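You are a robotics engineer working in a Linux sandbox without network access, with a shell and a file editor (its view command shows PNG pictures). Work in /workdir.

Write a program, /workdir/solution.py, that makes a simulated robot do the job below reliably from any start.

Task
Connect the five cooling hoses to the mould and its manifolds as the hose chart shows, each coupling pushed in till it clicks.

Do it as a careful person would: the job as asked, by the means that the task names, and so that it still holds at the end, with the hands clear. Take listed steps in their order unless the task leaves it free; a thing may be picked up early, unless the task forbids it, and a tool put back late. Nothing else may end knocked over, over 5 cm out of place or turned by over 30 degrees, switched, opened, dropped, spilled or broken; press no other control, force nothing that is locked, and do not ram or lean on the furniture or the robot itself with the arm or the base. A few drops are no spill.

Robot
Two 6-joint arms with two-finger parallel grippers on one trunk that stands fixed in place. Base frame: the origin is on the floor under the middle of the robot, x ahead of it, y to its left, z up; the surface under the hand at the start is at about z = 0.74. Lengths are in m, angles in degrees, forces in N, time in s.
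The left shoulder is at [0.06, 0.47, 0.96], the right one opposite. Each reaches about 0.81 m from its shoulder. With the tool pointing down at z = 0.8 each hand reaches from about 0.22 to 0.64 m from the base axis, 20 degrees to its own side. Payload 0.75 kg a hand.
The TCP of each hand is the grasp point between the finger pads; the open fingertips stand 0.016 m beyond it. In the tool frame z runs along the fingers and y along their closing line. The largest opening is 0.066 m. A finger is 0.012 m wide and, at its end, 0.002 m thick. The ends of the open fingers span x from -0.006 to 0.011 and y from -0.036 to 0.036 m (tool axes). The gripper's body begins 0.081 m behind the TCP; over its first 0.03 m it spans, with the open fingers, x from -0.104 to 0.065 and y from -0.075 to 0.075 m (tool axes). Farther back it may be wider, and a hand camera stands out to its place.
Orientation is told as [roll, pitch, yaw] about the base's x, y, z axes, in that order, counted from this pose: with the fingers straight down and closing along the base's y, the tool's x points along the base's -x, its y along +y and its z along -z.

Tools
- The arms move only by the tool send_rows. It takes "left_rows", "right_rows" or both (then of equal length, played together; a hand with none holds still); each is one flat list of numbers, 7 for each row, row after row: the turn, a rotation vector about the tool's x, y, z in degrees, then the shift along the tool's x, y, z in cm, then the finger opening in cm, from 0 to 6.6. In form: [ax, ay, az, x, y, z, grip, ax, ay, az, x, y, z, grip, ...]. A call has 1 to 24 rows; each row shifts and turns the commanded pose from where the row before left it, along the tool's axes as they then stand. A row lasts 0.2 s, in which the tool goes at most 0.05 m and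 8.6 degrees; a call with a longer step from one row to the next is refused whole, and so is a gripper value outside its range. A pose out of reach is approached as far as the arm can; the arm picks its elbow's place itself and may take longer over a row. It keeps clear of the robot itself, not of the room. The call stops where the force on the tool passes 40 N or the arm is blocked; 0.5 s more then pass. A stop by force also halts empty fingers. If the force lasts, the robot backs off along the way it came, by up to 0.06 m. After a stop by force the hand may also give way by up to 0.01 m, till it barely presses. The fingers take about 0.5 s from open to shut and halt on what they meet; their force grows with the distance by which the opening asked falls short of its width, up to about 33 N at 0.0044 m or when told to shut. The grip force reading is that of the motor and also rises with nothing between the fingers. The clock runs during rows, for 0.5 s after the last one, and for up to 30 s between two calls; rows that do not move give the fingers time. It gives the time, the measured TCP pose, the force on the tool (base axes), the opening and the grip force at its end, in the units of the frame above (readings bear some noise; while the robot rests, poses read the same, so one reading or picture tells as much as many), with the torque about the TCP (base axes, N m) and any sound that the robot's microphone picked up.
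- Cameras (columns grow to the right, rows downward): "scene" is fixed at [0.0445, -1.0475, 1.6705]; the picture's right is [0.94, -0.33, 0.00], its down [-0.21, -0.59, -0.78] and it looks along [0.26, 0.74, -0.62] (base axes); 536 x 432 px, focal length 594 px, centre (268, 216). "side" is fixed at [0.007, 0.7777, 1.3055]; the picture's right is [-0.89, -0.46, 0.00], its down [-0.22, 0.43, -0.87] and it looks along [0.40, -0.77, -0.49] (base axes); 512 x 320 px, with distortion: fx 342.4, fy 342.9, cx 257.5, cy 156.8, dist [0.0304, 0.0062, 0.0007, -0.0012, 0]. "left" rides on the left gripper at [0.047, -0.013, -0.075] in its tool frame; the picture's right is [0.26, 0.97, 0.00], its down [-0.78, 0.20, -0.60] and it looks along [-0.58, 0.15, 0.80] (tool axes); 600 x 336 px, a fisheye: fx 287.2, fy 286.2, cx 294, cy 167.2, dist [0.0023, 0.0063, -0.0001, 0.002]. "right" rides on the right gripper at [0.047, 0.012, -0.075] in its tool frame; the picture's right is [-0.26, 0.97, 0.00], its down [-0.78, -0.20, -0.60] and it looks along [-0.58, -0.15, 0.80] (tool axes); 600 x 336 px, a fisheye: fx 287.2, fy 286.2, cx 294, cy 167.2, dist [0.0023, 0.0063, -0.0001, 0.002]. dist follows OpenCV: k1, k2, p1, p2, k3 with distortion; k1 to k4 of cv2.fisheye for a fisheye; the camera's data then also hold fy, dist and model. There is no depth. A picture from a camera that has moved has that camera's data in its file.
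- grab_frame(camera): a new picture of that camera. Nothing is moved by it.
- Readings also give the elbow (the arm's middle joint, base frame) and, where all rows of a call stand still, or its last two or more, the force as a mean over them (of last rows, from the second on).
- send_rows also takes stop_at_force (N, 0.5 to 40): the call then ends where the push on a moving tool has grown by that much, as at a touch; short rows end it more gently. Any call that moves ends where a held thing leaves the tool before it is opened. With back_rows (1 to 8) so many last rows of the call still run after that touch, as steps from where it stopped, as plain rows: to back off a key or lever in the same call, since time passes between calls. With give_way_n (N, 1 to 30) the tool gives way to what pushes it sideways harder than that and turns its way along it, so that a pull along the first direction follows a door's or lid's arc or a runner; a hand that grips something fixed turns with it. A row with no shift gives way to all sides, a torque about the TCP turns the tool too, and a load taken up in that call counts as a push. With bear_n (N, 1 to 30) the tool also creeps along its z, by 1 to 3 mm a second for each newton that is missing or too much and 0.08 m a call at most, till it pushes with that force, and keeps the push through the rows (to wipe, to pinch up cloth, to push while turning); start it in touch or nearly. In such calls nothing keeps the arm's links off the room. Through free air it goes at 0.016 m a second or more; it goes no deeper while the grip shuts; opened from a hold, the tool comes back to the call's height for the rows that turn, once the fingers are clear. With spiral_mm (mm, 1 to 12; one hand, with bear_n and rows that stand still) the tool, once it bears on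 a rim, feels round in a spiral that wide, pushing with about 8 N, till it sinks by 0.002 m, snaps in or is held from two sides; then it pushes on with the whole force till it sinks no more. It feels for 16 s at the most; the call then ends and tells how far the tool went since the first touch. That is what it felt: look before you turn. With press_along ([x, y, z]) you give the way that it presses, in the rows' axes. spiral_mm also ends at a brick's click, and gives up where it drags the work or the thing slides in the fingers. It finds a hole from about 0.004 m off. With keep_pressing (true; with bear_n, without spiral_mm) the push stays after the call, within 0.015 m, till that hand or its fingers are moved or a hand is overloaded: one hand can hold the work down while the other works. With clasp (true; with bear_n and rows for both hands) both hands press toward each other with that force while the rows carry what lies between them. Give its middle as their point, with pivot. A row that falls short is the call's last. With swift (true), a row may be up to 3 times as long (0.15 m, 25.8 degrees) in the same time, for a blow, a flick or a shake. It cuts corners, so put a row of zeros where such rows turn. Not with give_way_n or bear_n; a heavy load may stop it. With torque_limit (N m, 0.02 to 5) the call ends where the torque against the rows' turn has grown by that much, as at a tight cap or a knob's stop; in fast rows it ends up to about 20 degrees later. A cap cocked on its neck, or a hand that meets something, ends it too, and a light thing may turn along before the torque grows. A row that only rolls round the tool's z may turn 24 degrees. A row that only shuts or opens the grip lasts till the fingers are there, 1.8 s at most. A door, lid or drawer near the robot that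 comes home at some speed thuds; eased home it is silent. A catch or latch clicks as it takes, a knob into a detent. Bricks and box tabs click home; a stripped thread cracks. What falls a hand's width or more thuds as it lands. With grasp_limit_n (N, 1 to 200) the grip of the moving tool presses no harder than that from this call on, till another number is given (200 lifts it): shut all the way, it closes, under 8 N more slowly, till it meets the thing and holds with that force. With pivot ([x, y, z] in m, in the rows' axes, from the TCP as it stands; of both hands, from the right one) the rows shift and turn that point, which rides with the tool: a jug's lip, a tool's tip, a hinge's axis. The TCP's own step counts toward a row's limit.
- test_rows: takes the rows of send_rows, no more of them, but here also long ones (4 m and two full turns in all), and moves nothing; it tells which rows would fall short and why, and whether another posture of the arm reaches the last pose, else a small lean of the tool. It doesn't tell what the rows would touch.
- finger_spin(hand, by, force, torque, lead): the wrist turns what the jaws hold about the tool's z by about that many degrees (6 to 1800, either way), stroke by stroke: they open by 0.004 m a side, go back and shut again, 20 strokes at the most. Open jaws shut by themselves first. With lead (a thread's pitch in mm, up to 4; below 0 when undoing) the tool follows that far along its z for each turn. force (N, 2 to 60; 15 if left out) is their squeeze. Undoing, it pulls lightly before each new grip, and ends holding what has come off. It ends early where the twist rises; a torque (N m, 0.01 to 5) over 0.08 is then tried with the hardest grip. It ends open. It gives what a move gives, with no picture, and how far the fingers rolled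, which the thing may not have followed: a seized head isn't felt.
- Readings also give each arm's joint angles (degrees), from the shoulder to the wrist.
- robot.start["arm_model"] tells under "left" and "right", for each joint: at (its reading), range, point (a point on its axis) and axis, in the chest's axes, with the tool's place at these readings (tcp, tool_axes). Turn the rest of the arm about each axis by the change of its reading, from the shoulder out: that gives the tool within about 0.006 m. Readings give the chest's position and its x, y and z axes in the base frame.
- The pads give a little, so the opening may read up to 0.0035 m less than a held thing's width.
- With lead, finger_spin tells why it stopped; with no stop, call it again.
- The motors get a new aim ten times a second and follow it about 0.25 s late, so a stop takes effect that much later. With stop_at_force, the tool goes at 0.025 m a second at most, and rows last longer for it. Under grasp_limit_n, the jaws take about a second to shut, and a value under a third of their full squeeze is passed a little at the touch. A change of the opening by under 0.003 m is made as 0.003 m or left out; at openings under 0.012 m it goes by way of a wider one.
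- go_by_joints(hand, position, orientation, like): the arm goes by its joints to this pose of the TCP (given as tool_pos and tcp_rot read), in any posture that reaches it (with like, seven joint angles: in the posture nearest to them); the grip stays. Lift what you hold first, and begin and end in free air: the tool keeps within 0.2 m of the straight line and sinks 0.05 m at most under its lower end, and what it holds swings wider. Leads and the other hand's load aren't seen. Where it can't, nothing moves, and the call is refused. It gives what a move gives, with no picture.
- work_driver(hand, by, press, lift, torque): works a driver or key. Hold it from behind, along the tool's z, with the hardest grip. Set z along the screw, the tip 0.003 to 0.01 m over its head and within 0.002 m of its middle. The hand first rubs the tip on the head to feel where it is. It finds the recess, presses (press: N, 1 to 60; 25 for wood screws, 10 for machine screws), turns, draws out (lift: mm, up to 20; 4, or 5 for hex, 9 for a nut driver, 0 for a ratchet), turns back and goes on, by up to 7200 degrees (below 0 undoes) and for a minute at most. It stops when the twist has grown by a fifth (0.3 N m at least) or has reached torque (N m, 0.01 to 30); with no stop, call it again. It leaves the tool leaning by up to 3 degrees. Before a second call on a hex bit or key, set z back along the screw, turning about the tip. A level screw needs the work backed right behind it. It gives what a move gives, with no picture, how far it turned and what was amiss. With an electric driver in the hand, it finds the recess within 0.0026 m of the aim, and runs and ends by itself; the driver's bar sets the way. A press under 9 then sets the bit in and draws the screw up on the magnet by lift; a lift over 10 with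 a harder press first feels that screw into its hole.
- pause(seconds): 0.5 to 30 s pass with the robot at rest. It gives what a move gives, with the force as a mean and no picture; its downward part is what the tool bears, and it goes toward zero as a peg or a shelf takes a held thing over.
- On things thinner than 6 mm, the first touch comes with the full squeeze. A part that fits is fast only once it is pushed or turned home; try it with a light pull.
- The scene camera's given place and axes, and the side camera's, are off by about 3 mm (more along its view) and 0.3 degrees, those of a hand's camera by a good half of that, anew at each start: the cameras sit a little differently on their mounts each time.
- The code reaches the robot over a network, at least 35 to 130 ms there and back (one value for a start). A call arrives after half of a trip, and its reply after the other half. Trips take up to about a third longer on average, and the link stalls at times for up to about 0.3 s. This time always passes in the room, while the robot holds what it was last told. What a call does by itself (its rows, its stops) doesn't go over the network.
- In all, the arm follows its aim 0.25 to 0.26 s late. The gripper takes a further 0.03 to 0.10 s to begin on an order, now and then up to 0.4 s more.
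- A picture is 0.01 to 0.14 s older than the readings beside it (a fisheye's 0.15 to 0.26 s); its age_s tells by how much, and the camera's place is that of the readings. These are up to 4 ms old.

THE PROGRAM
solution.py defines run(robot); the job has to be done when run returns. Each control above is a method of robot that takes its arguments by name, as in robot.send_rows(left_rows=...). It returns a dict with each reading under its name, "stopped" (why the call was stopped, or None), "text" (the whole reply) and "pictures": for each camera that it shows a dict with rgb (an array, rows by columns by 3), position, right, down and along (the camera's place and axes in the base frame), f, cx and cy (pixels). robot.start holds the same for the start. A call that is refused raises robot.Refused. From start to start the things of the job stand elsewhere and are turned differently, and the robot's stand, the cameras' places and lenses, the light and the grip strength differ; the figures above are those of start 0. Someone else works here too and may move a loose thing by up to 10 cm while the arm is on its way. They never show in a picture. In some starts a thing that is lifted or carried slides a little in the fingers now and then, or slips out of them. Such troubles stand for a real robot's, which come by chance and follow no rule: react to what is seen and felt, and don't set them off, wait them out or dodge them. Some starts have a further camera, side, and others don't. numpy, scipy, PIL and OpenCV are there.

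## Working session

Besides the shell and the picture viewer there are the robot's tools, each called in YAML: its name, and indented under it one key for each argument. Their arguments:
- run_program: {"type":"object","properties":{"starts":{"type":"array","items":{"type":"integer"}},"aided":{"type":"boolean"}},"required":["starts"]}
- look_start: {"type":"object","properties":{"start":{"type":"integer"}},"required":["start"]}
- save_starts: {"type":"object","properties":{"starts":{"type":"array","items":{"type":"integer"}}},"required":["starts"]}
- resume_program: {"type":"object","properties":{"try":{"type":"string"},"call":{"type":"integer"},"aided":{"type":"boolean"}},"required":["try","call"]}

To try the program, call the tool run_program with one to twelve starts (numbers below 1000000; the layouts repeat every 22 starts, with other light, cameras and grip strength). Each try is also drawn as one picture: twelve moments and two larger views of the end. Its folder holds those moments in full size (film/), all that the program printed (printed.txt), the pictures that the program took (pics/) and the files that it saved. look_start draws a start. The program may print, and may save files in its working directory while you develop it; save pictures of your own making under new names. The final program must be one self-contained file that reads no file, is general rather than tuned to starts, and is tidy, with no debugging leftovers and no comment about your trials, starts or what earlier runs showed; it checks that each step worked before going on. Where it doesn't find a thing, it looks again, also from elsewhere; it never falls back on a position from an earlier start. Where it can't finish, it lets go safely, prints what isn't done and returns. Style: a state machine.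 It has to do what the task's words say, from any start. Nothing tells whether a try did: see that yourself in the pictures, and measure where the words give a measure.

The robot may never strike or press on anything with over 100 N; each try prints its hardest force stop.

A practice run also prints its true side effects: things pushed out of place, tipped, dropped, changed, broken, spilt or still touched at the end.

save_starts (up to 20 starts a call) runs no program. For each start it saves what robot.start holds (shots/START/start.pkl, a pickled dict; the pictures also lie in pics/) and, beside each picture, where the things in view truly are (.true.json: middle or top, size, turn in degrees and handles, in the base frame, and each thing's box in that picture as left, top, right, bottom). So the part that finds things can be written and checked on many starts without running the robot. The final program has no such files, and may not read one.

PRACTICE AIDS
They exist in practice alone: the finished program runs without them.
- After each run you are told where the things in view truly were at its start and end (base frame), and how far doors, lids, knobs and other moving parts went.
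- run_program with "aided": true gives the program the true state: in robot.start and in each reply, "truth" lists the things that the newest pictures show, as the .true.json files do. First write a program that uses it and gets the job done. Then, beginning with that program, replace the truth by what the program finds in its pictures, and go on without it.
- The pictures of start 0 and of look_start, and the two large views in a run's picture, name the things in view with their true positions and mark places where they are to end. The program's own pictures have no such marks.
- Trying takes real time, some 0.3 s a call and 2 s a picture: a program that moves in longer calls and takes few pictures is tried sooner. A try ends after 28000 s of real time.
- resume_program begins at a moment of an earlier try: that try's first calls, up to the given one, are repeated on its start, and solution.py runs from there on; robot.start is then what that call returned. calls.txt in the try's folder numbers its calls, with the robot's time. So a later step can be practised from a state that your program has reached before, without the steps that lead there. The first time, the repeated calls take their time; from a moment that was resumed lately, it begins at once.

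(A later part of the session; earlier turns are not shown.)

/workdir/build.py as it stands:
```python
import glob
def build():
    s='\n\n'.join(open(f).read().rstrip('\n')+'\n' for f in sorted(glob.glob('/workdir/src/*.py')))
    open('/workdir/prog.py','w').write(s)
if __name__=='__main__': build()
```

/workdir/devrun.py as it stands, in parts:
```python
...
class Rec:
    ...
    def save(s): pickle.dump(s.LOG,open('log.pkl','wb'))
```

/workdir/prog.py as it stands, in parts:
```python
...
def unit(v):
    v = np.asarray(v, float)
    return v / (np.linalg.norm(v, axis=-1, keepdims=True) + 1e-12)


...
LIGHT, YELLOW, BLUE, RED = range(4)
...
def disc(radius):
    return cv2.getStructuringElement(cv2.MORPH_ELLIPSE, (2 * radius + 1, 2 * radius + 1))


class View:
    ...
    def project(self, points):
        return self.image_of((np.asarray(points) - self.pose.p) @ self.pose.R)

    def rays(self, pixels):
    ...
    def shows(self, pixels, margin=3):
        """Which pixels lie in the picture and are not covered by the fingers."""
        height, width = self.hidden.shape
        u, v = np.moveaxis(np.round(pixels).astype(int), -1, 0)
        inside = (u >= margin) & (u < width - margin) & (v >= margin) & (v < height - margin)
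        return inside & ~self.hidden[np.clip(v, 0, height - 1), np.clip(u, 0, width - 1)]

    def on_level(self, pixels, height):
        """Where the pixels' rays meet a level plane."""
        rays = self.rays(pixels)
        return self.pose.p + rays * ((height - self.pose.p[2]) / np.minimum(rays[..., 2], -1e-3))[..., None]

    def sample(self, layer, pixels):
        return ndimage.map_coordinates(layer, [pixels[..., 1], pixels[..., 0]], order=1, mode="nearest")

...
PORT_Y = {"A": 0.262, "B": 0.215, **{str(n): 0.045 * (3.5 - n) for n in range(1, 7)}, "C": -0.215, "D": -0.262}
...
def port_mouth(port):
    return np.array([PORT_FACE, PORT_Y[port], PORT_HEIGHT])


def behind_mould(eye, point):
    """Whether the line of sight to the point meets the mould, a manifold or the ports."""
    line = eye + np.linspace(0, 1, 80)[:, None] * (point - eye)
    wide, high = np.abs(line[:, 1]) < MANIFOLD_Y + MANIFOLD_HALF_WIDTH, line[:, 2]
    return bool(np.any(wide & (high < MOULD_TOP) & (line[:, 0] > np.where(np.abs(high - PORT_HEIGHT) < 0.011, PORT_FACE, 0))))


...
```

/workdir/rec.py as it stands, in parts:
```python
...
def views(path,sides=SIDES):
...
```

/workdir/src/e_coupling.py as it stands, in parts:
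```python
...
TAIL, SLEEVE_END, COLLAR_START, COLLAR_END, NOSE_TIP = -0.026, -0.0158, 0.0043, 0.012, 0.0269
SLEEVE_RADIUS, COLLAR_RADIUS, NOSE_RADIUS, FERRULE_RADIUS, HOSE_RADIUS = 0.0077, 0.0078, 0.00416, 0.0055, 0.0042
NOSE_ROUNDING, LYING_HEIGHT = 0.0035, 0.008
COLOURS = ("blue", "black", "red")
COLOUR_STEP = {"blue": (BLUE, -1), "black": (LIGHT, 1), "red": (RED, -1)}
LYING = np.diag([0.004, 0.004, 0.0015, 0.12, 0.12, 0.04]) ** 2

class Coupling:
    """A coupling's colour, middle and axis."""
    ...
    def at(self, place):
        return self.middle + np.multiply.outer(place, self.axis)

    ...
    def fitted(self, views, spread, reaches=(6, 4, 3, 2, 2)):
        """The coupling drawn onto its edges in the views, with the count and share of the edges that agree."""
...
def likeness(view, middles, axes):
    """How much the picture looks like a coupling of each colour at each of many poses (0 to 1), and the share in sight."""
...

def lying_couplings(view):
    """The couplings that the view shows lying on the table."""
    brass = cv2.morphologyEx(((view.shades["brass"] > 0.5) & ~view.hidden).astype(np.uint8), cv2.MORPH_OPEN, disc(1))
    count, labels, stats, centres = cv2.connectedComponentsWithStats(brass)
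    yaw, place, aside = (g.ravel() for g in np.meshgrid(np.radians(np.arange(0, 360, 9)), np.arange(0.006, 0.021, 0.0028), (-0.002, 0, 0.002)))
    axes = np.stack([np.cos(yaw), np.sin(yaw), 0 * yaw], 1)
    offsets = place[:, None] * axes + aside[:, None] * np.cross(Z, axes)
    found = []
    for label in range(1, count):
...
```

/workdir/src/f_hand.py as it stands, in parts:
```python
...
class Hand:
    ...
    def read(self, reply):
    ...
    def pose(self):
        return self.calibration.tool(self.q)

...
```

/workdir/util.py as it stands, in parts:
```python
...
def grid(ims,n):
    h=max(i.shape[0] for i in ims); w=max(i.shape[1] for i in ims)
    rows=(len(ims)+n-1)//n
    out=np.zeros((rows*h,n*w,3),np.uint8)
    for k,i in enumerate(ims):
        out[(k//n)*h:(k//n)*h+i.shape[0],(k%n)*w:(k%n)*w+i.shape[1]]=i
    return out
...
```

run_program:
  starts: [10,13,15,19]

```text
start 10: the program ran to its end; ended at 27 s after 18 calls; force stops 0; side effects: none; picture: runs/012_start10/film.png
truly, at the start (base frame, m): blue hose middle [0.309, 0.475, 0.748]; blue coupling middle [0.398, 0.496, 0.749], turned 120.0 degrees; blue coupling middle [0.402, 0.416, 0.748], turned 40.0 degrees; blue hose middle [0.341, 0.278, 0.745]; blue coupling middle [0.467, 0.3, 0.748], turned -107.0 degrees; blue coupling middle [0.427, 0.187, 0.748], turned -109.0 degrees; black hose middle [0.325, 0.15, 0.745]; black coupling middle [0.451, 0.13, 0.748], turned -127.0 degrees; black coupling middle [0.376, 0.036, 0.748], turned -128.0 degrees; red hose middle [0.329, -0.163, 0.745]; red coupling middle [0.421, -0.076, 0.748], turned -75.0 degrees; red coupling middle [0.452, -0.192, 0.748], turned -75.0 degrees; red hose middle [0.401, -0.355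, 0.745]; red coupling middle [0.465, -0.246, 0.748], turned -58.0 degrees; red coupling middle [0.528, -0.348, 0.748], turned -58.0 degrees
truly, at the end (base frame, m): blue hose middle [0.309, 0.475, 0.748]; blue coupling middle [0.398, 0.496, 0.749], turned 120.0 degrees; blue coupling middle [0.402, 0.416, 0.748], turned 40.0 degrees; blue hose middle [0.341, 0.278, 0.745]; blue coupling middle [0.467, 0.3, 0.748], turned -107.0 degrees; blue coupling middle [0.427, 0.187, 0.748], turned -109.0 degrees; black hose middle [0.325, 0.15, 0.745]; black coupling middle [0.451, 0.13, 0.748], turned -127.0 degrees; black coupling middle [0.376, 0.036, 0.748], turned -128.0 degrees; red hose middle [0.329, -0.163, 0.745]; red coupling middle [0.421, -0.076, 0.748], turned -75.0 degrees; red coupling middle [0.452, -0.192, 0.748], turned -75.0 degrees; red hose middle [0.401, -0.355, 0.745]; red coupling middle [0.465, -0.246, 0.748], turned -58.0 degrees; red coupling middle [0.528, -0.348, 0.748], turned -58.0 degrees
right 0.1 True 181
right 0.22 True 87
right 0.34 True 50
right 0.46 False 0
left -0.02 True 149
left 0.1 True 168
left 0.22 True 139
left 0.34 True 69
left 0.46 True 31

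start 13: the program ran to its end; ended at 27 s after 18 calls; force stops 0; side effects: none; picture: runs/012_start13/film.png
truly, at the start (base frame, m): blue hose middle [0.385, 0.485, 0.745]; blue coupling middle [0.511, 0.499, 0.748], turned -112.0 degrees; blue coupling middle [0.467, 0.388, 0.748], turned -112.0 degrees; blue hose middle [0.362, 0.303, 0.745]; blue coupling middle [0.488, 0.32, 0.748], turned -111.0 degrees; blue coupling middle [0.445, 0.208, 0.748], turned -111.0 degrees; black hose middle [0.313, 0.023, 0.745]; black coupling middle [0.414, 0.099, 0.748], turned -82.0 degrees; black coupling middle [0.432, -0.02, 0.748], turned -82.0 degrees; red hose middle [0.359, -0.165, 0.745]; red coupling middle [0.422, -0.057, 0.748], turned -61.0 degrees; red coupling middle [0.498, -0.188, 0.748], turned -78.0 degrees; red hose middle [0.362, -0.153, 0.752]; red coupling middle [0.485, -0.134, 0.748], turned -109.0 degrees; red coupling middle [0.448, -0.246, 0.749], turned -110.0 degrees
truly, at the end (base frame, m): blue hose middle [0.385, 0.485, 0.745]; blue coupling middle [0.511, 0.499, 0.748], turned -112.0 degrees; blue coupling middle [0.467, 0.388, 0.748], turned -112.0 degrees; blue hose middle [0.362, 0.303, 0.745]; blue coupling middle [0.488, 0.32, 0.748], turned -111.0 degrees; blue coupling middle [0.445, 0.208, 0.748], turned -111.0 degrees; black hose middle [0.313, 0.023, 0.745]; black coupling middle [0.414, 0.099, 0.748], turned -82.0 degrees; black coupling middle [0.432, -0.02, 0.748], turned -82.0 degrees; red hose middle [0.359, -0.165, 0.745]; red coupling middle [0.422, -0.057, 0.748], turned -61.0 degrees; red coupling middle [0.498, -0.188, 0.748], turned -78.0 degrees; red hose middle [0.362, -0.153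, 0.752]; red coupling middle [0.485, -0.134, 0.748], turned -109.0 degrees; red coupling middle [0.448, -0.246, 0.749], turned -110.0 degrees
right 0.1 True 141
right 0.22 True 77
right 0.34 True 49
right 0.46 False 0
left -0.02 True 89
left 0.1 True 117
left 0.22 True 78
left 0.34 True 50
left 0.46 False 0

start 15: the program ran to its end; ended at 28 s after 18 calls; force stops 0; side effects: none; picture: runs/012_start15/film.png
truly, at the start (base frame, m): blue hose middle [0.34, 0.203, 0.745]; blue coupling middle [0.383, 0.316, 0.748], turned -52.0 degrees; blue coupling middle [0.471, 0.229, 0.748], turned -56.0 degrees; blue hose middle [0.309, 0.171, 0.748]; blue coupling middle [0.411, 0.23, 0.748], turned -86.0 degrees; blue coupling middle [0.422, 0.166, 0.748], turned -64.0 degrees; black hose middle [0.356, 0.054, 0.748]; black coupling middle [0.465, 0.096, 0.748], turned -102.0 degrees; black coupling middle [0.466, -0.025, 0.748], turned -104.0 degrees; red hose middle [0.301, 0.025, 0.745]; red coupling middle [0.429, 0.063, 0.748], turned -99.0 degrees; red coupling middle [0.388, -0.066, 0.748], turned -105.0 degrees; red hose middle [0.323, -0.191, 0.745]; red coupling middle [0.434, -0.13, 0.748], turned -89.0 degrees; red coupling middle [0.435, -0.25, 0.748], turned -89.0 degrees
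truly, at the end (base frame, m): blue hose middle [0.34, 0.203, 0.745]; blue coupling middle [0.383, 0.316, 0.748], turned -52.0 degrees; blue coupling middle [0.471, 0.229, 0.748], turned -56.0 degrees; blue hose middle [0.309, 0.171, 0.748]; blue coupling middle [0.411, 0.23, 0.748], turned -86.0 degrees; blue coupling middle [0.422, 0.166, 0.748], turned -64.0 degrees; black hose middle [0.356, 0.054, 0.748]; black coupling middle [0.465, 0.096, 0.748], turned -102.0 degrees; black coupling middle [0.466, -0.025, 0.748], turned -104.0 degrees; red hose middle [0.301, 0.025, 0.745]; red coupling middle [0.429, 0.063, 0.748], turned -99.0 degrees; red coupling middle [0.388, -0.066, 0.748], turned -105.0 degrees; red hose middle [0.323, -0.191, 0.745]; red coupling middle [0.434, -0.13, 0.748], turned -89.0 degrees; red coupling middle [0.435, -0.25, 0.748], turned -89.0 degrees
right 0.1 True 90
right 0.22 True 46
right 0.34 True 30
right 0.46 False 0
left -0.02 True 110
left 0.1 True 144
left 0.22 True 121
left 0.34 True 78
left 0.46 True 43

start 19: the program ran to its end; ended at 27 s after 18 calls; force stops 0; side effects: none; picture: runs/012_start19/film.png
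truly, at the start (base frame, m): blue hose middle [0.344, 0.49, 0.745]; blue coupling middle [0.469, 0.469, 0.748], turned -128.0 degrees; blue coupling middle [0.395, 0.374, 0.748], turned -128.0 degrees; blue hose middle [0.316, 0.19, 0.745]; blue coupling middle [0.385, 0.297, 0.748], turned -61.0 degrees; blue coupling middle [0.442, 0.192, 0.748], turned -61.0 degrees; black hose middle [0.305, 0.037, 0.748]; black coupling middle [0.382, 0.131, 0.748], turned -68.0 degrees; black coupling middle [0.43, 0.036, 0.748], turned -64.0 degrees; red hose middle [0.326, 0.001, 0.745]; red coupling middle [0.437, 0.065, 0.748], turned -86.0 degrees; red coupling middle [0.438, -0.054, 0.748], turned -87.0 degrees; red hose middle [0.316, -0.172, 0.745]; red coupling middle [0.441, -0.153, 0.748], turned -110.0 degrees; red coupling middle [0.4, -0.266, 0.748], turned -110.0 degrees
truly, at the end (base frame, m): blue hose middle [0.344, 0.49, 0.745]; blue coupling middle [0.469, 0.469, 0.748], turned -128.0 degrees; blue coupling middle [0.395, 0.374, 0.748], turned -128.0 degrees; blue hose middle [0.316, 0.19, 0.745]; blue coupling middle [0.385, 0.297, 0.748], turned -61.0 degrees; blue coupling middle [0.442, 0.192, 0.748], turned -61.0 degrees; black hose middle [0.305, 0.037, 0.748]; black coupling middle [0.382, 0.131, 0.748], turned -68.0 degrees; black coupling middle [0.43, 0.036, 0.748], turned -64.0 degrees; red hose middle [0.326, 0.001, 0.745]; red coupling middle [0.437, 0.065, 0.748], turned -86.0 degrees; red coupling middle [0.438, -0.054, 0.748], turned -87.0 degrees; red hose middle [0.316, -0.172, 0.745]; red coupling middle [0.441, -0.153, 0.748], turned -110.0 degrees; red coupling middle [0.4, -0.266, 0.748], turned -110.0 degrees
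right 0.1 True 92
right 0.22 True 49
right 0.34 True 34
right 0.46 False 0
left -0.02 True 127
left 0.1 True 151
left 0.22 True 108
left 0.34 True 68
left 0.46 False 0
```

```bash
cd /workdir; cat > t1.py <<'E'
from rec import *
V=views('runs/012_start10/log.pkl')
save('a',grid([v.rgb for v in V if v.r['t']>0],3))
E
python3 t1.py
```

```text
(no output)
```

View /workdir/tmp/a.png

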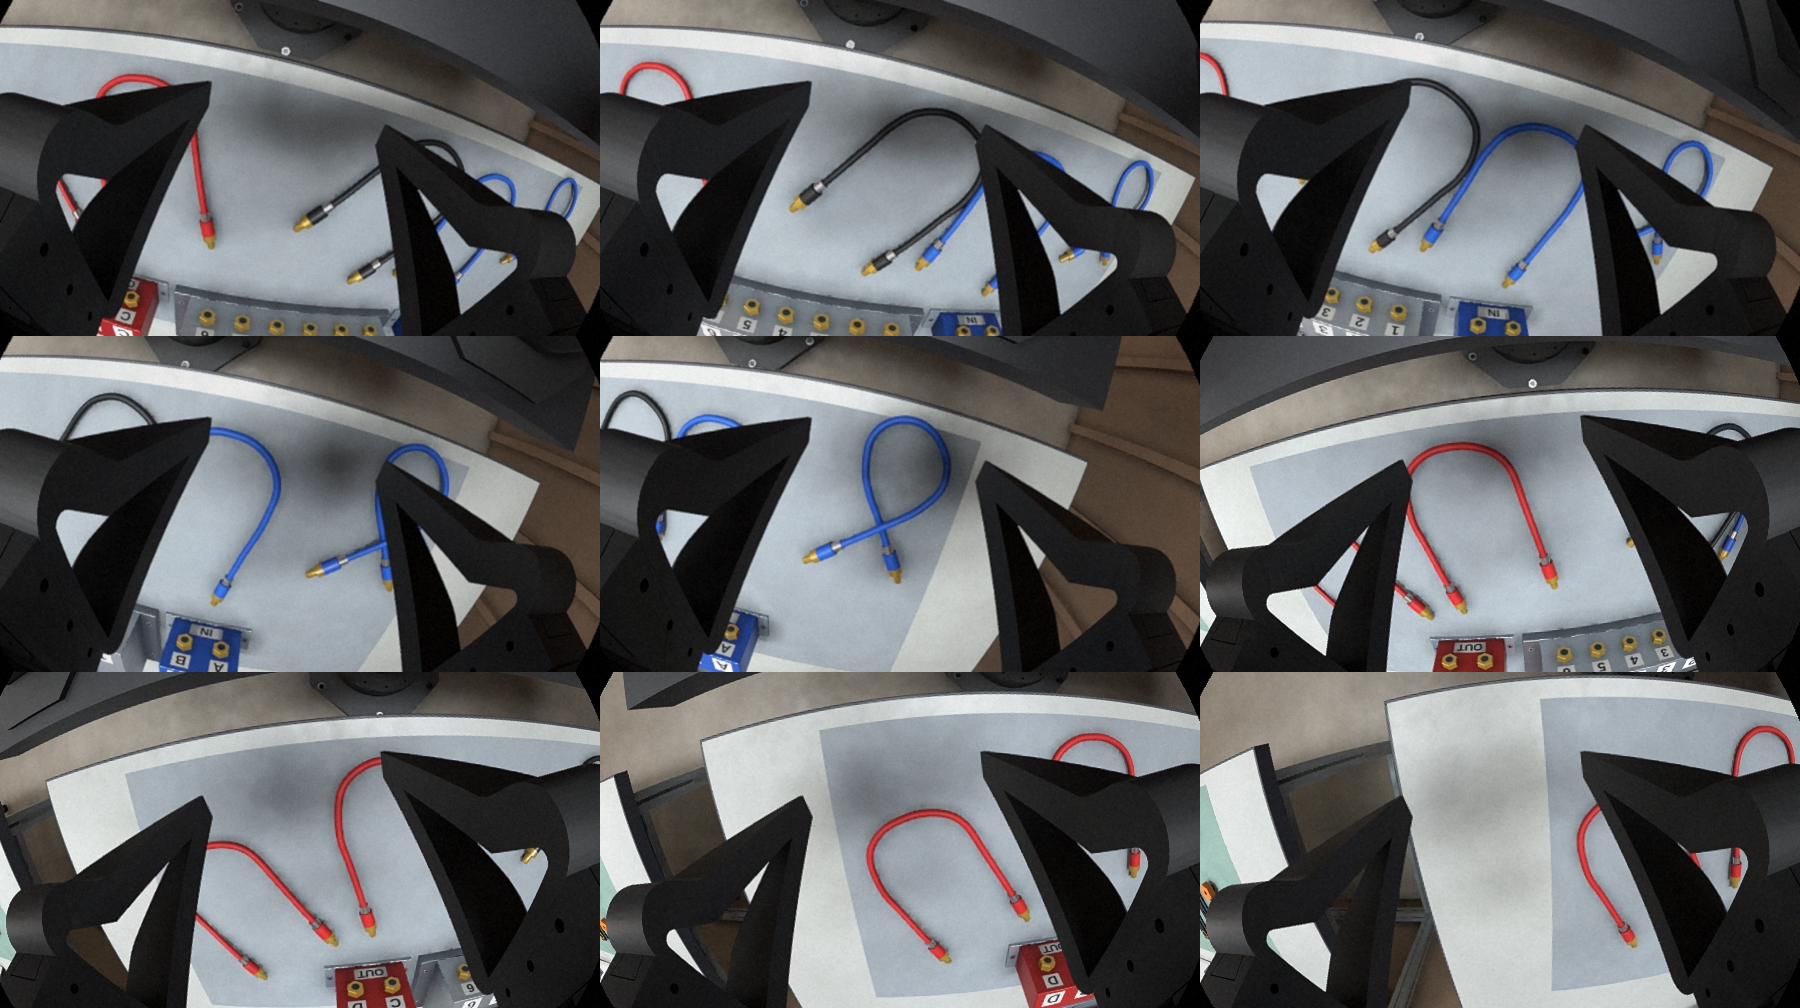

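```bash
cd /workdir; python3 - <<'E'
s=open('src/e_coupling.py').read()
i=s.index('def lying_couplings(view):')
s=s[:i]+'''def joint_likeness(views, middles, axes):
    """The likeness for each colour over all views that show the poses, the nearer counting more; and how many show them."""
    total, weights, count = 0.5 * 0.1, 0.1, 0.0
    for view in views:
        distance = np.linalg.norm(middles.mean(0) - view.pose.p)
        if distance < SIGHT and view.shows(view.project(middles)).any() and not behind_mould(view.pose.p, middles.mean(0)):
            scores, shown = likeness(view, middles, axes)
            weight = (shown * 0.3 / max(distance, 0.2)) ** 2
            total, weights, count = total + weight * scores, weights + weight, count + shown
    return total / weights * np.ones((3, len(middles))), count * np.ones(len(middles))


def brass_spots(view):
    """Pixels in the middle of the patches of brass that are big enough for a coupling's collar and nose."""
    brass = cv2.morphologyEx(((view.shades["brass"] > 0.5) & ~view.hidden).astype(np.uint8), cv2.MORPH_OPEN, disc(1))
    count, labels, stats, centres = cv2.connectedComponentsWithStats(brass)
    for label in range(1, count):
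        distance = np.linalg.norm(view.on_level(centres[label], LYING_HEIGHT) - view.pose.p)
        area = stats[label, cv2.CC_STAT_AREA] * (distance / view.focal[0]) ** 2
        if distance < SIGHT and area > 45e-6:
            pixels = np.argwhere(labels == label)[:, ::-1].astype(np.float32)
            cv2.setRNGSeed(0)
            parts = int(min(area / 330e-6 + 1, 4))
            for spot in cv2.kmeans(pixels, parts, None, (cv2.TERM_CRITERIA_MAX_ITER, 10, 0), 2, cv2.KMEANS_PP_CENTERS)[2]:
                yield distance, view, spot


def coupling_round(views, point, tilts):
    """The coupling that best explains brass at this point, or None."""
    yaw, tilt, place, aside = (g.ravel() for g in np.meshgrid(
        np.radians(np.arange(0, 360, 9)), np.radians(tilts), np.arange(0.006, 0.021, 0.0028), (-0.002, 0, 0.002)))
    axes = np.stack([np.cos(yaw) * np.cos(tilt), np.sin(yaw) * np.cos(tilt), np.sin(tilt)], 1)
    middles = point - place[:, None] * axes - aside[:, None] * unit(np.cross(Z, axes))
    scores, _ = joint_likeness(views, middles, axes)
    colour, best = np.unravel_index(scores.argmax(), scores.shape)
    if scores[colour, best] < 0.52:
        return None
    near = [view for view in views if np.linalg.norm(point - view.pose.p) < SIGHT and not behind_mould(view.pose.p, point)]
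    fit = Coupling(COLOURS[colour], middles[best], axes[best]).fitted(near, LOOSE, (3.5, 3, 3, 2, 2))
    scores, count = joint_likeness(views, fit.middle[None], fit.axis[None])
    fit.colour, fit.score, fit.seen = COLOURS[scores.argmax()], float(scores.max()), float(count[0])
    return fit if fit.score > 0.6 and fit.agree >= 14 and fit.seen > 0.6 else None


def raised_brass(views, view, spot):
    """The point on the spot's ray at which the other views agree best that there is brass, or None."""
    points = np.array([view.on_level(spot, height) for height in np.arange(0.012, 0.08, 0.002)])
    votes, voters = np.zeros(len(points)), np.full(len(points), 0.3)
    for other in views:
        if other is not view and np.linalg.norm(points[0] - other.pose.p) < SIGHT:
            pixels = other.project(points)
            shown = other.shows(pixels)
            votes, voters = votes + shown * other.sample(other.shades["brass"], pixels), voters + shown
    agreement = ndimage.gaussian_filter1d(votes / voters, 1.5)
    return points[agreement.argmax()] if agreement.max() > 0.4 else None


def loose_couplings(views, plugged=()):
    """The couplings that the views show, but for the plugged ones; the surest first."""
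    ports = np.array([port_mouth(port) + depth * X for port in PORT_Y for depth in (0, 0.005)])
    known, found = np.concatenate([ports, *(c.at(np.array([0.008, 0.016])) for c in plugged)]), []
    for _, view, spot in sorted(itertools.chain(*map(brass_spots, views)), key=lambda entry: entry[0]):
        ray, lying = view.rays(spot), view.on_level(spot, LYING_HEIGHT)
        sure = [c.at(np.array([0.008, 0.014, 0.02])) for c in found if c.score > 0.75]
        if np.linalg.norm(np.cross(np.concatenate([known, *sure]) - view.pose.p, ray), axis=1).min() < 0.0075:
            continue
        options = [] if behind_mould(view.pose.p, lying) else [coupling_round(views, lying, (0,))]
        if not any(c and c.score > 0.78 for c in options):
            raised = raised_brass(views, view, spot)
            if raised is not None and not behind_mould(view.pose.p, raised):
                options.append(coupling_round(views, raised, (-30, -15, 0, 15, 30)))
        found += sorted(filter(None, options), key=lambda c: -c.score)[:1]
    kept = list(plugged)
    for coupling in sorted(found, key=lambda c: -c.score - 0.02 * min(c.seen, 3)):
        if all(np.linalg.norm(coupling.at(0.008) - other.at(0.008)) > 0.011 for other in kept):
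            kept.append(coupling)
    return kept[len(plugged):]
'''
s=s.replace('''LYING = np.diag([0.004, 0.004, 0.0015, 0.12, 0.12, 0.04]) ** 2''','''SIGHT = 0.45
LOOSE = np.diag([0.004, 0.004, 0.003, 0.12, 0.12, 0.08]) ** 2''')
open('src/e_coupling.py','w').write(s)
E
git init -q 2>/dev/null; git mv -k src/f_hand.py src/g_hand.py 2>/dev/null; [ -f src/f_hand.py ] && mv src/f_hand.py src/g_hand.py; rm -rf .git
cat > src/f_hose.py <<'E'
# ---------------------------------------------------------------- hoses

HOSE_LENGTH, TRACE_STEP = 0.38, 0.01


def hose_maps(view):
    """For each colour, how much each pixel looks like the middle of such a hose; one that hides it counts half."""
    if not hasattr(view, "hoses"):
        light = view.channels[LIGHT]
        ground = cv2.morphologyEx(light, cv2.MORPH_CLOSE, disc(11)) + 5
        blue, red, brass = (view.shades[name] for name in ("blue", "red", "brass"))
        black = np.clip((0.68 - light / ground) / 0.2, 0, 1) * (1 - np.maximum(np.maximum(blue, red), brass))
        cover = 0.5 * np.max([blue, black, red, brass], 0)
        view.hoses = {colour: cv2.GaussianBlur(np.maximum(own, cover), (0, 0), 2.2)
                      for colour, own in zip(COLOURS, (blue, black, red))}
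    return view.hoses


def hose_evidence(views, colour, points):
    total, weights = 0.15 * 0.5, 0.15
    for view in views:
        distance = np.linalg.norm(points - view.pose.p, axis=1)
        if distance.min() < SIGHT:
            pixels = view.project(points)
            weight = view.shows(pixels) * (distance < SIGHT) * (0.3 / np.maximum(distance, 0.2)) ** 2
            total, weights = total + weight * view.sample(hose_maps(view)[colour], pixels), weights + weight
    return total / weights * np.ones(len(points))


def half_hoses(views, coupling, width=400):
    """A beam search from the coupling's tail to the middle of its hose. Gives the best paths and their scores."""
    turns, lifts = (np.radians(g.ravel()) for g in np.meshgrid((-20, -13, -8, -4, 0, 4, 8, 13, 20), (-7, 0, 7)))
    paths, scores, bends = coupling.at(TAIL)[None, None], np.zeros(1), np.zeros(1)
    headings = np.array([[math.atan2(-coupling.axis[1], -coupling.axis[0]), math.asin(-coupling.axis[2])]])
    for _ in range(round(HOSE_LENGTH / 2 / TRACE_STEP)):
        parent, choice = np.divmod(np.arange(len(paths) * len(turns)), len(turns))
        yaw, slope = headings[parent, 0] + turns[choice], headings[parent, 1] + lifts[choice]
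        ends = paths[parent, -1]
        slope = np.clip(slope, np.arcsin(np.clip((HOSE_RADIUS - ends[:, 2]) / TRACE_STEP, -0.8, 0.8)), 0.9)
        ends = ends + TRACE_STEP * np.stack([np.cos(yaw) * np.cos(slope), np.sin(yaw) * np.cos(slope), np.sin(slope)], 1)
        cost = 1.5 * turns[choice] ** 2 + 3 * (turns[choice] - bends[parent]) ** 2 + 4 * (slope - headings[parent, 1]) ** 2 + ends[:, 2]
        new = scores[parent] + hose_evidence(views, coupling.colour, ends) - cost
        order = np.argsort(-new)
        cells = np.floor(np.c_[ends / (0.003, 0.003, 0.005), yaw / 0.12, slope / 0.2][order]) @ (1e3 ** np.arange(5))
        keep = order[np.sort(np.unique(cells, return_index=True)[1])[:width]]
        paths = np.concatenate([paths[parent[keep]], ends[keep, None]], 1)
        scores, bends, headings = new[keep], turns[choice[keep]], np.c_[yaw, slope][keep]
    return paths, scores


class Hose:
    """Two couplings and the best path between their tails."""

    def __init__(self, ends, halves):
        (first, first_scores), (second, second_scores) = halves
        out, back = unit(first[:, -1] - first[:, -2])[:, None], unit(second[:, -1] - second[:, -2])[None]
        gap = second[None, :, -1] - first[:, None, -1]
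        along = (gap * unit(out - back)).sum(-1)
        mismatch = (along / 0.012) ** 2 + ((gap ** 2).sum(-1) - along ** 2) / 0.005 ** 2 + ((out + back) ** 2).sum(-1) / 0.35 ** 2
        scores = first_scores[:, None] + second_scores[None] - np.minimum(mismatch, 12 + np.sqrt(mismatch) / 5)
        a, b = np.unravel_index(scores.argmax(), scores.shape)
        self.ends, self.colour, self.score = ends, ends[0].colour, scores[a, b]
        self.path, self.overlap = np.concatenate([first[a], second[b, -2::-1]]), -along[a, b]


def pairings(count):
    if count == 2:
        return [[(0, 1)]]
    return [[(0, 1), (2, 3)], [(0, 2), (1, 3)], [(0, 3), (1, 2)]]


def trace_hoses(views, couplings):
    """The hoses between two or four couplings of one colour, and by how much this pairing beats the next best."""
    halves = [half_hoses(views, coupling) for coupling in couplings]
    ranked = []
    for pairs in pairings(len(couplings)):
        hoses = [Hose((couplings[a], couplings[b]), (halves[a], halves[b])) for a, b in pairs]
        shared = sum((np.linalg.norm(a.path[:, None] - b.path, axis=-1).min(1) < 0.006).sum() for a, b in itertools.combinations(hoses, 2))
        ranked.append((sum(hose.score for hose in hoses) - 0.3 * shared, hoses))
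    ranked.sort(key=lambda entry: -entry[0])
    return ranked[0][1], ranked[0][0] - ranked[1][0] if len(ranked) > 1 else np.inf
E
python3 build.py
cat >> rec.py <<'E'
CC={'blue':(0,255,255),'black':(255,255,255),'red':(255,255,0)}
def mosaic(V,S=1000,x=(-0.36,0.06),y=(-0.6,0.62),z=0.004):
    xs,ys=np.meshgrid(np.arange(x[1],x[0],-1/S),np.arange(y[1],y[0],-1/S),indexing='ij'); P=np.stack([xs,ys,0*xs+z],-1)
    best=np.full(xs.shape,9.); im=np.zeros(xs.shape+(3,),np.uint8)
    for v in V:
        px=v.project(P); d=np.linalg.norm(P-v.pose.p,axis=-1); ok=v.shows(px)&(d<best)
        im[ok]=cv2.remap(v.rgb,px[...,0].astype(np.float32),px[...,1].astype(np.float32),cv2.INTER_LINEAR)[ok]; best[ok]=d[ok]
    return im,lambda p:(int((y[1]-p[1])*S),int((x[1]-p[0])*S))
def draw(V,C,HS,**k):
    im,f=mosaic(V,**k)
    for c in C:
        cv2.arrowedLine(im,f(c.at(TAIL)),f(c.at(NOSE_TIP)),CC[c.colour],1,tipLength=0.2); cv2.putText(im,'%.0f'%(c.middle[2]*1e3),f(c.at(0.04)),0,0.4,(0,90,0))
    for i,h in enumerate(HS):
        for p in h.path: cv2.circle(im,f(p),1+int(p[2]/0.015),[(0,255,0),(255,0,255)][i%2] if h.colour!='black' else (255,255,255),-1 if p[2]<0.015 else 1)
    return im
E
cat > t1.py <<'E'
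from rec import *
import time,sys
ims=[]
for s in sys.argv[1:]:
    V=[v for v in views(f'runs/{s}/log.pkl') if v.r['t']>0]
    t=time.time(); C=loose_couplings(V); t1=time.time()
    print(s,len(C),' '.join('%s %.2f/%.1f/%d z%.1f'%(c.colour[:3],c.score,c.seen,c.agree,c.middle[2]*1e3) for c in C))
    HS=[]
    for col in COLOURS:
        cs=[c for c in C if c.colour==col]
        if len(cs) in(2,4): hs,m=trace_hoses(V,cs); HS+=hs; print('  ',col,'margin %.1f'%m,[(round(h.score,1),round(h.overlap*1e3)) for h in hs])
    print('  time %.1f %.1f'%(t1-t,time.time()-t1))
    ims.append(draw(V,C,HS,S=760))
save('a',grid(ims,2))
E
python3 t1.py 012_start10 012_start13 012_start15 012_start19
```

```text
012_start10 10 red 0.95/3.0/129 z8.6 red 0.94/2.0/92 z7.8 bla 0.92/3.0/133 z8.4 red 0.94/2.0/83 z8.3 bla 0.93/2.0/105 z9.3 blu 0.90/2.0/81 z9.3 blu 0.88/2.0/90 z9.2 blu 0.85/1.8/67 z11.4 red 0.80/3.0/90 z6.6 blu 0.80/2.7/97 z9.6
   blue margin 31.3 [(np.float64(29.5), 9), (np.float64(30.2), 11)]
   black margin inf [(np.float64(30.2), 9)]
   red margin 30.6 [(np.float64(27.7), 6), (np.float64(27.6), 9)]
  time 0.7 2.0
012_start13 10 red 0.92/2.0/73 z8.6 red 0.90/3.0/107 z9.8 red 0.89/2.8/103 z8.7 red 0.88/3.0/122 z8.6 bla 0.86/2.0/96 z9.4 bla 0.85/2.0/95 z9.1 blu 0.77/2.7/114 z8.3 blu 0.73/3.0/98 z9.1 blu 0.72/2.5/74 z8.7 blu 0.70/2.0/66 z11.1
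   blue margin 29.4 [(np.float64(28.6), 6), (np.float64(27.0), 5)]
   black margin inf [(np.float64(29.8), 12)]
   red margin 23.2 [(np.float64(28.9), 9), (np.float64(29.4), 9)]
  time 1.3 2.4
012_start15 10 red 0.94/2.0/78 z8.5 red 0.91/2.0/83 z9.8 bla 0.86/3.0/141 z8.6 bla 0.85/3.0/131 z8.1 red 0.85/3.0/113 z9.8 blu 0.86/2.0/86 z9.4 blu 0.84/3.0/114 z9.4 red 0.81/3.0/104 z8.8 blu 0.82/2.0/96 z8.8 blu 0.79/3.0/110 z8.3
   blue margin 16.6 [(np.float64(30.4), 9), (np.float64(30.2), 8)]
   black margin inf [(np.float64(28.7), 10)]
   red margin 32.2 [(np.float64(26.4), 10), (np.float64(24.8), 10)]
  time 0.8 3.3
012_start19 10 red 0.94/2.0/79 z9.2 red 0.91/3.0/122 z8.1 blu 0.92/2.0/90 z9.1 red 0.92/2.0/81 z7.6 blu 0.90/2.5/98 z10.0 bla 0.91/2.0/84 z9.0 bla 0.90/2.0/107 z9.8 red 0.89/2.0/87 z8.3 blu 0.87/2.0/87 z10.7 blu 0.83/3.0/108 z8.9
   blue margin 35.2 [(np.float64(30.2), 7), (np.float64(28.8), 12)]
   black margin inf [(np.float64(30.3), 10)]
   red margin 28.8 [(np.float64(27.7), 8), (np.float64(27.0), 8)]
  time 1.1 2.7
```

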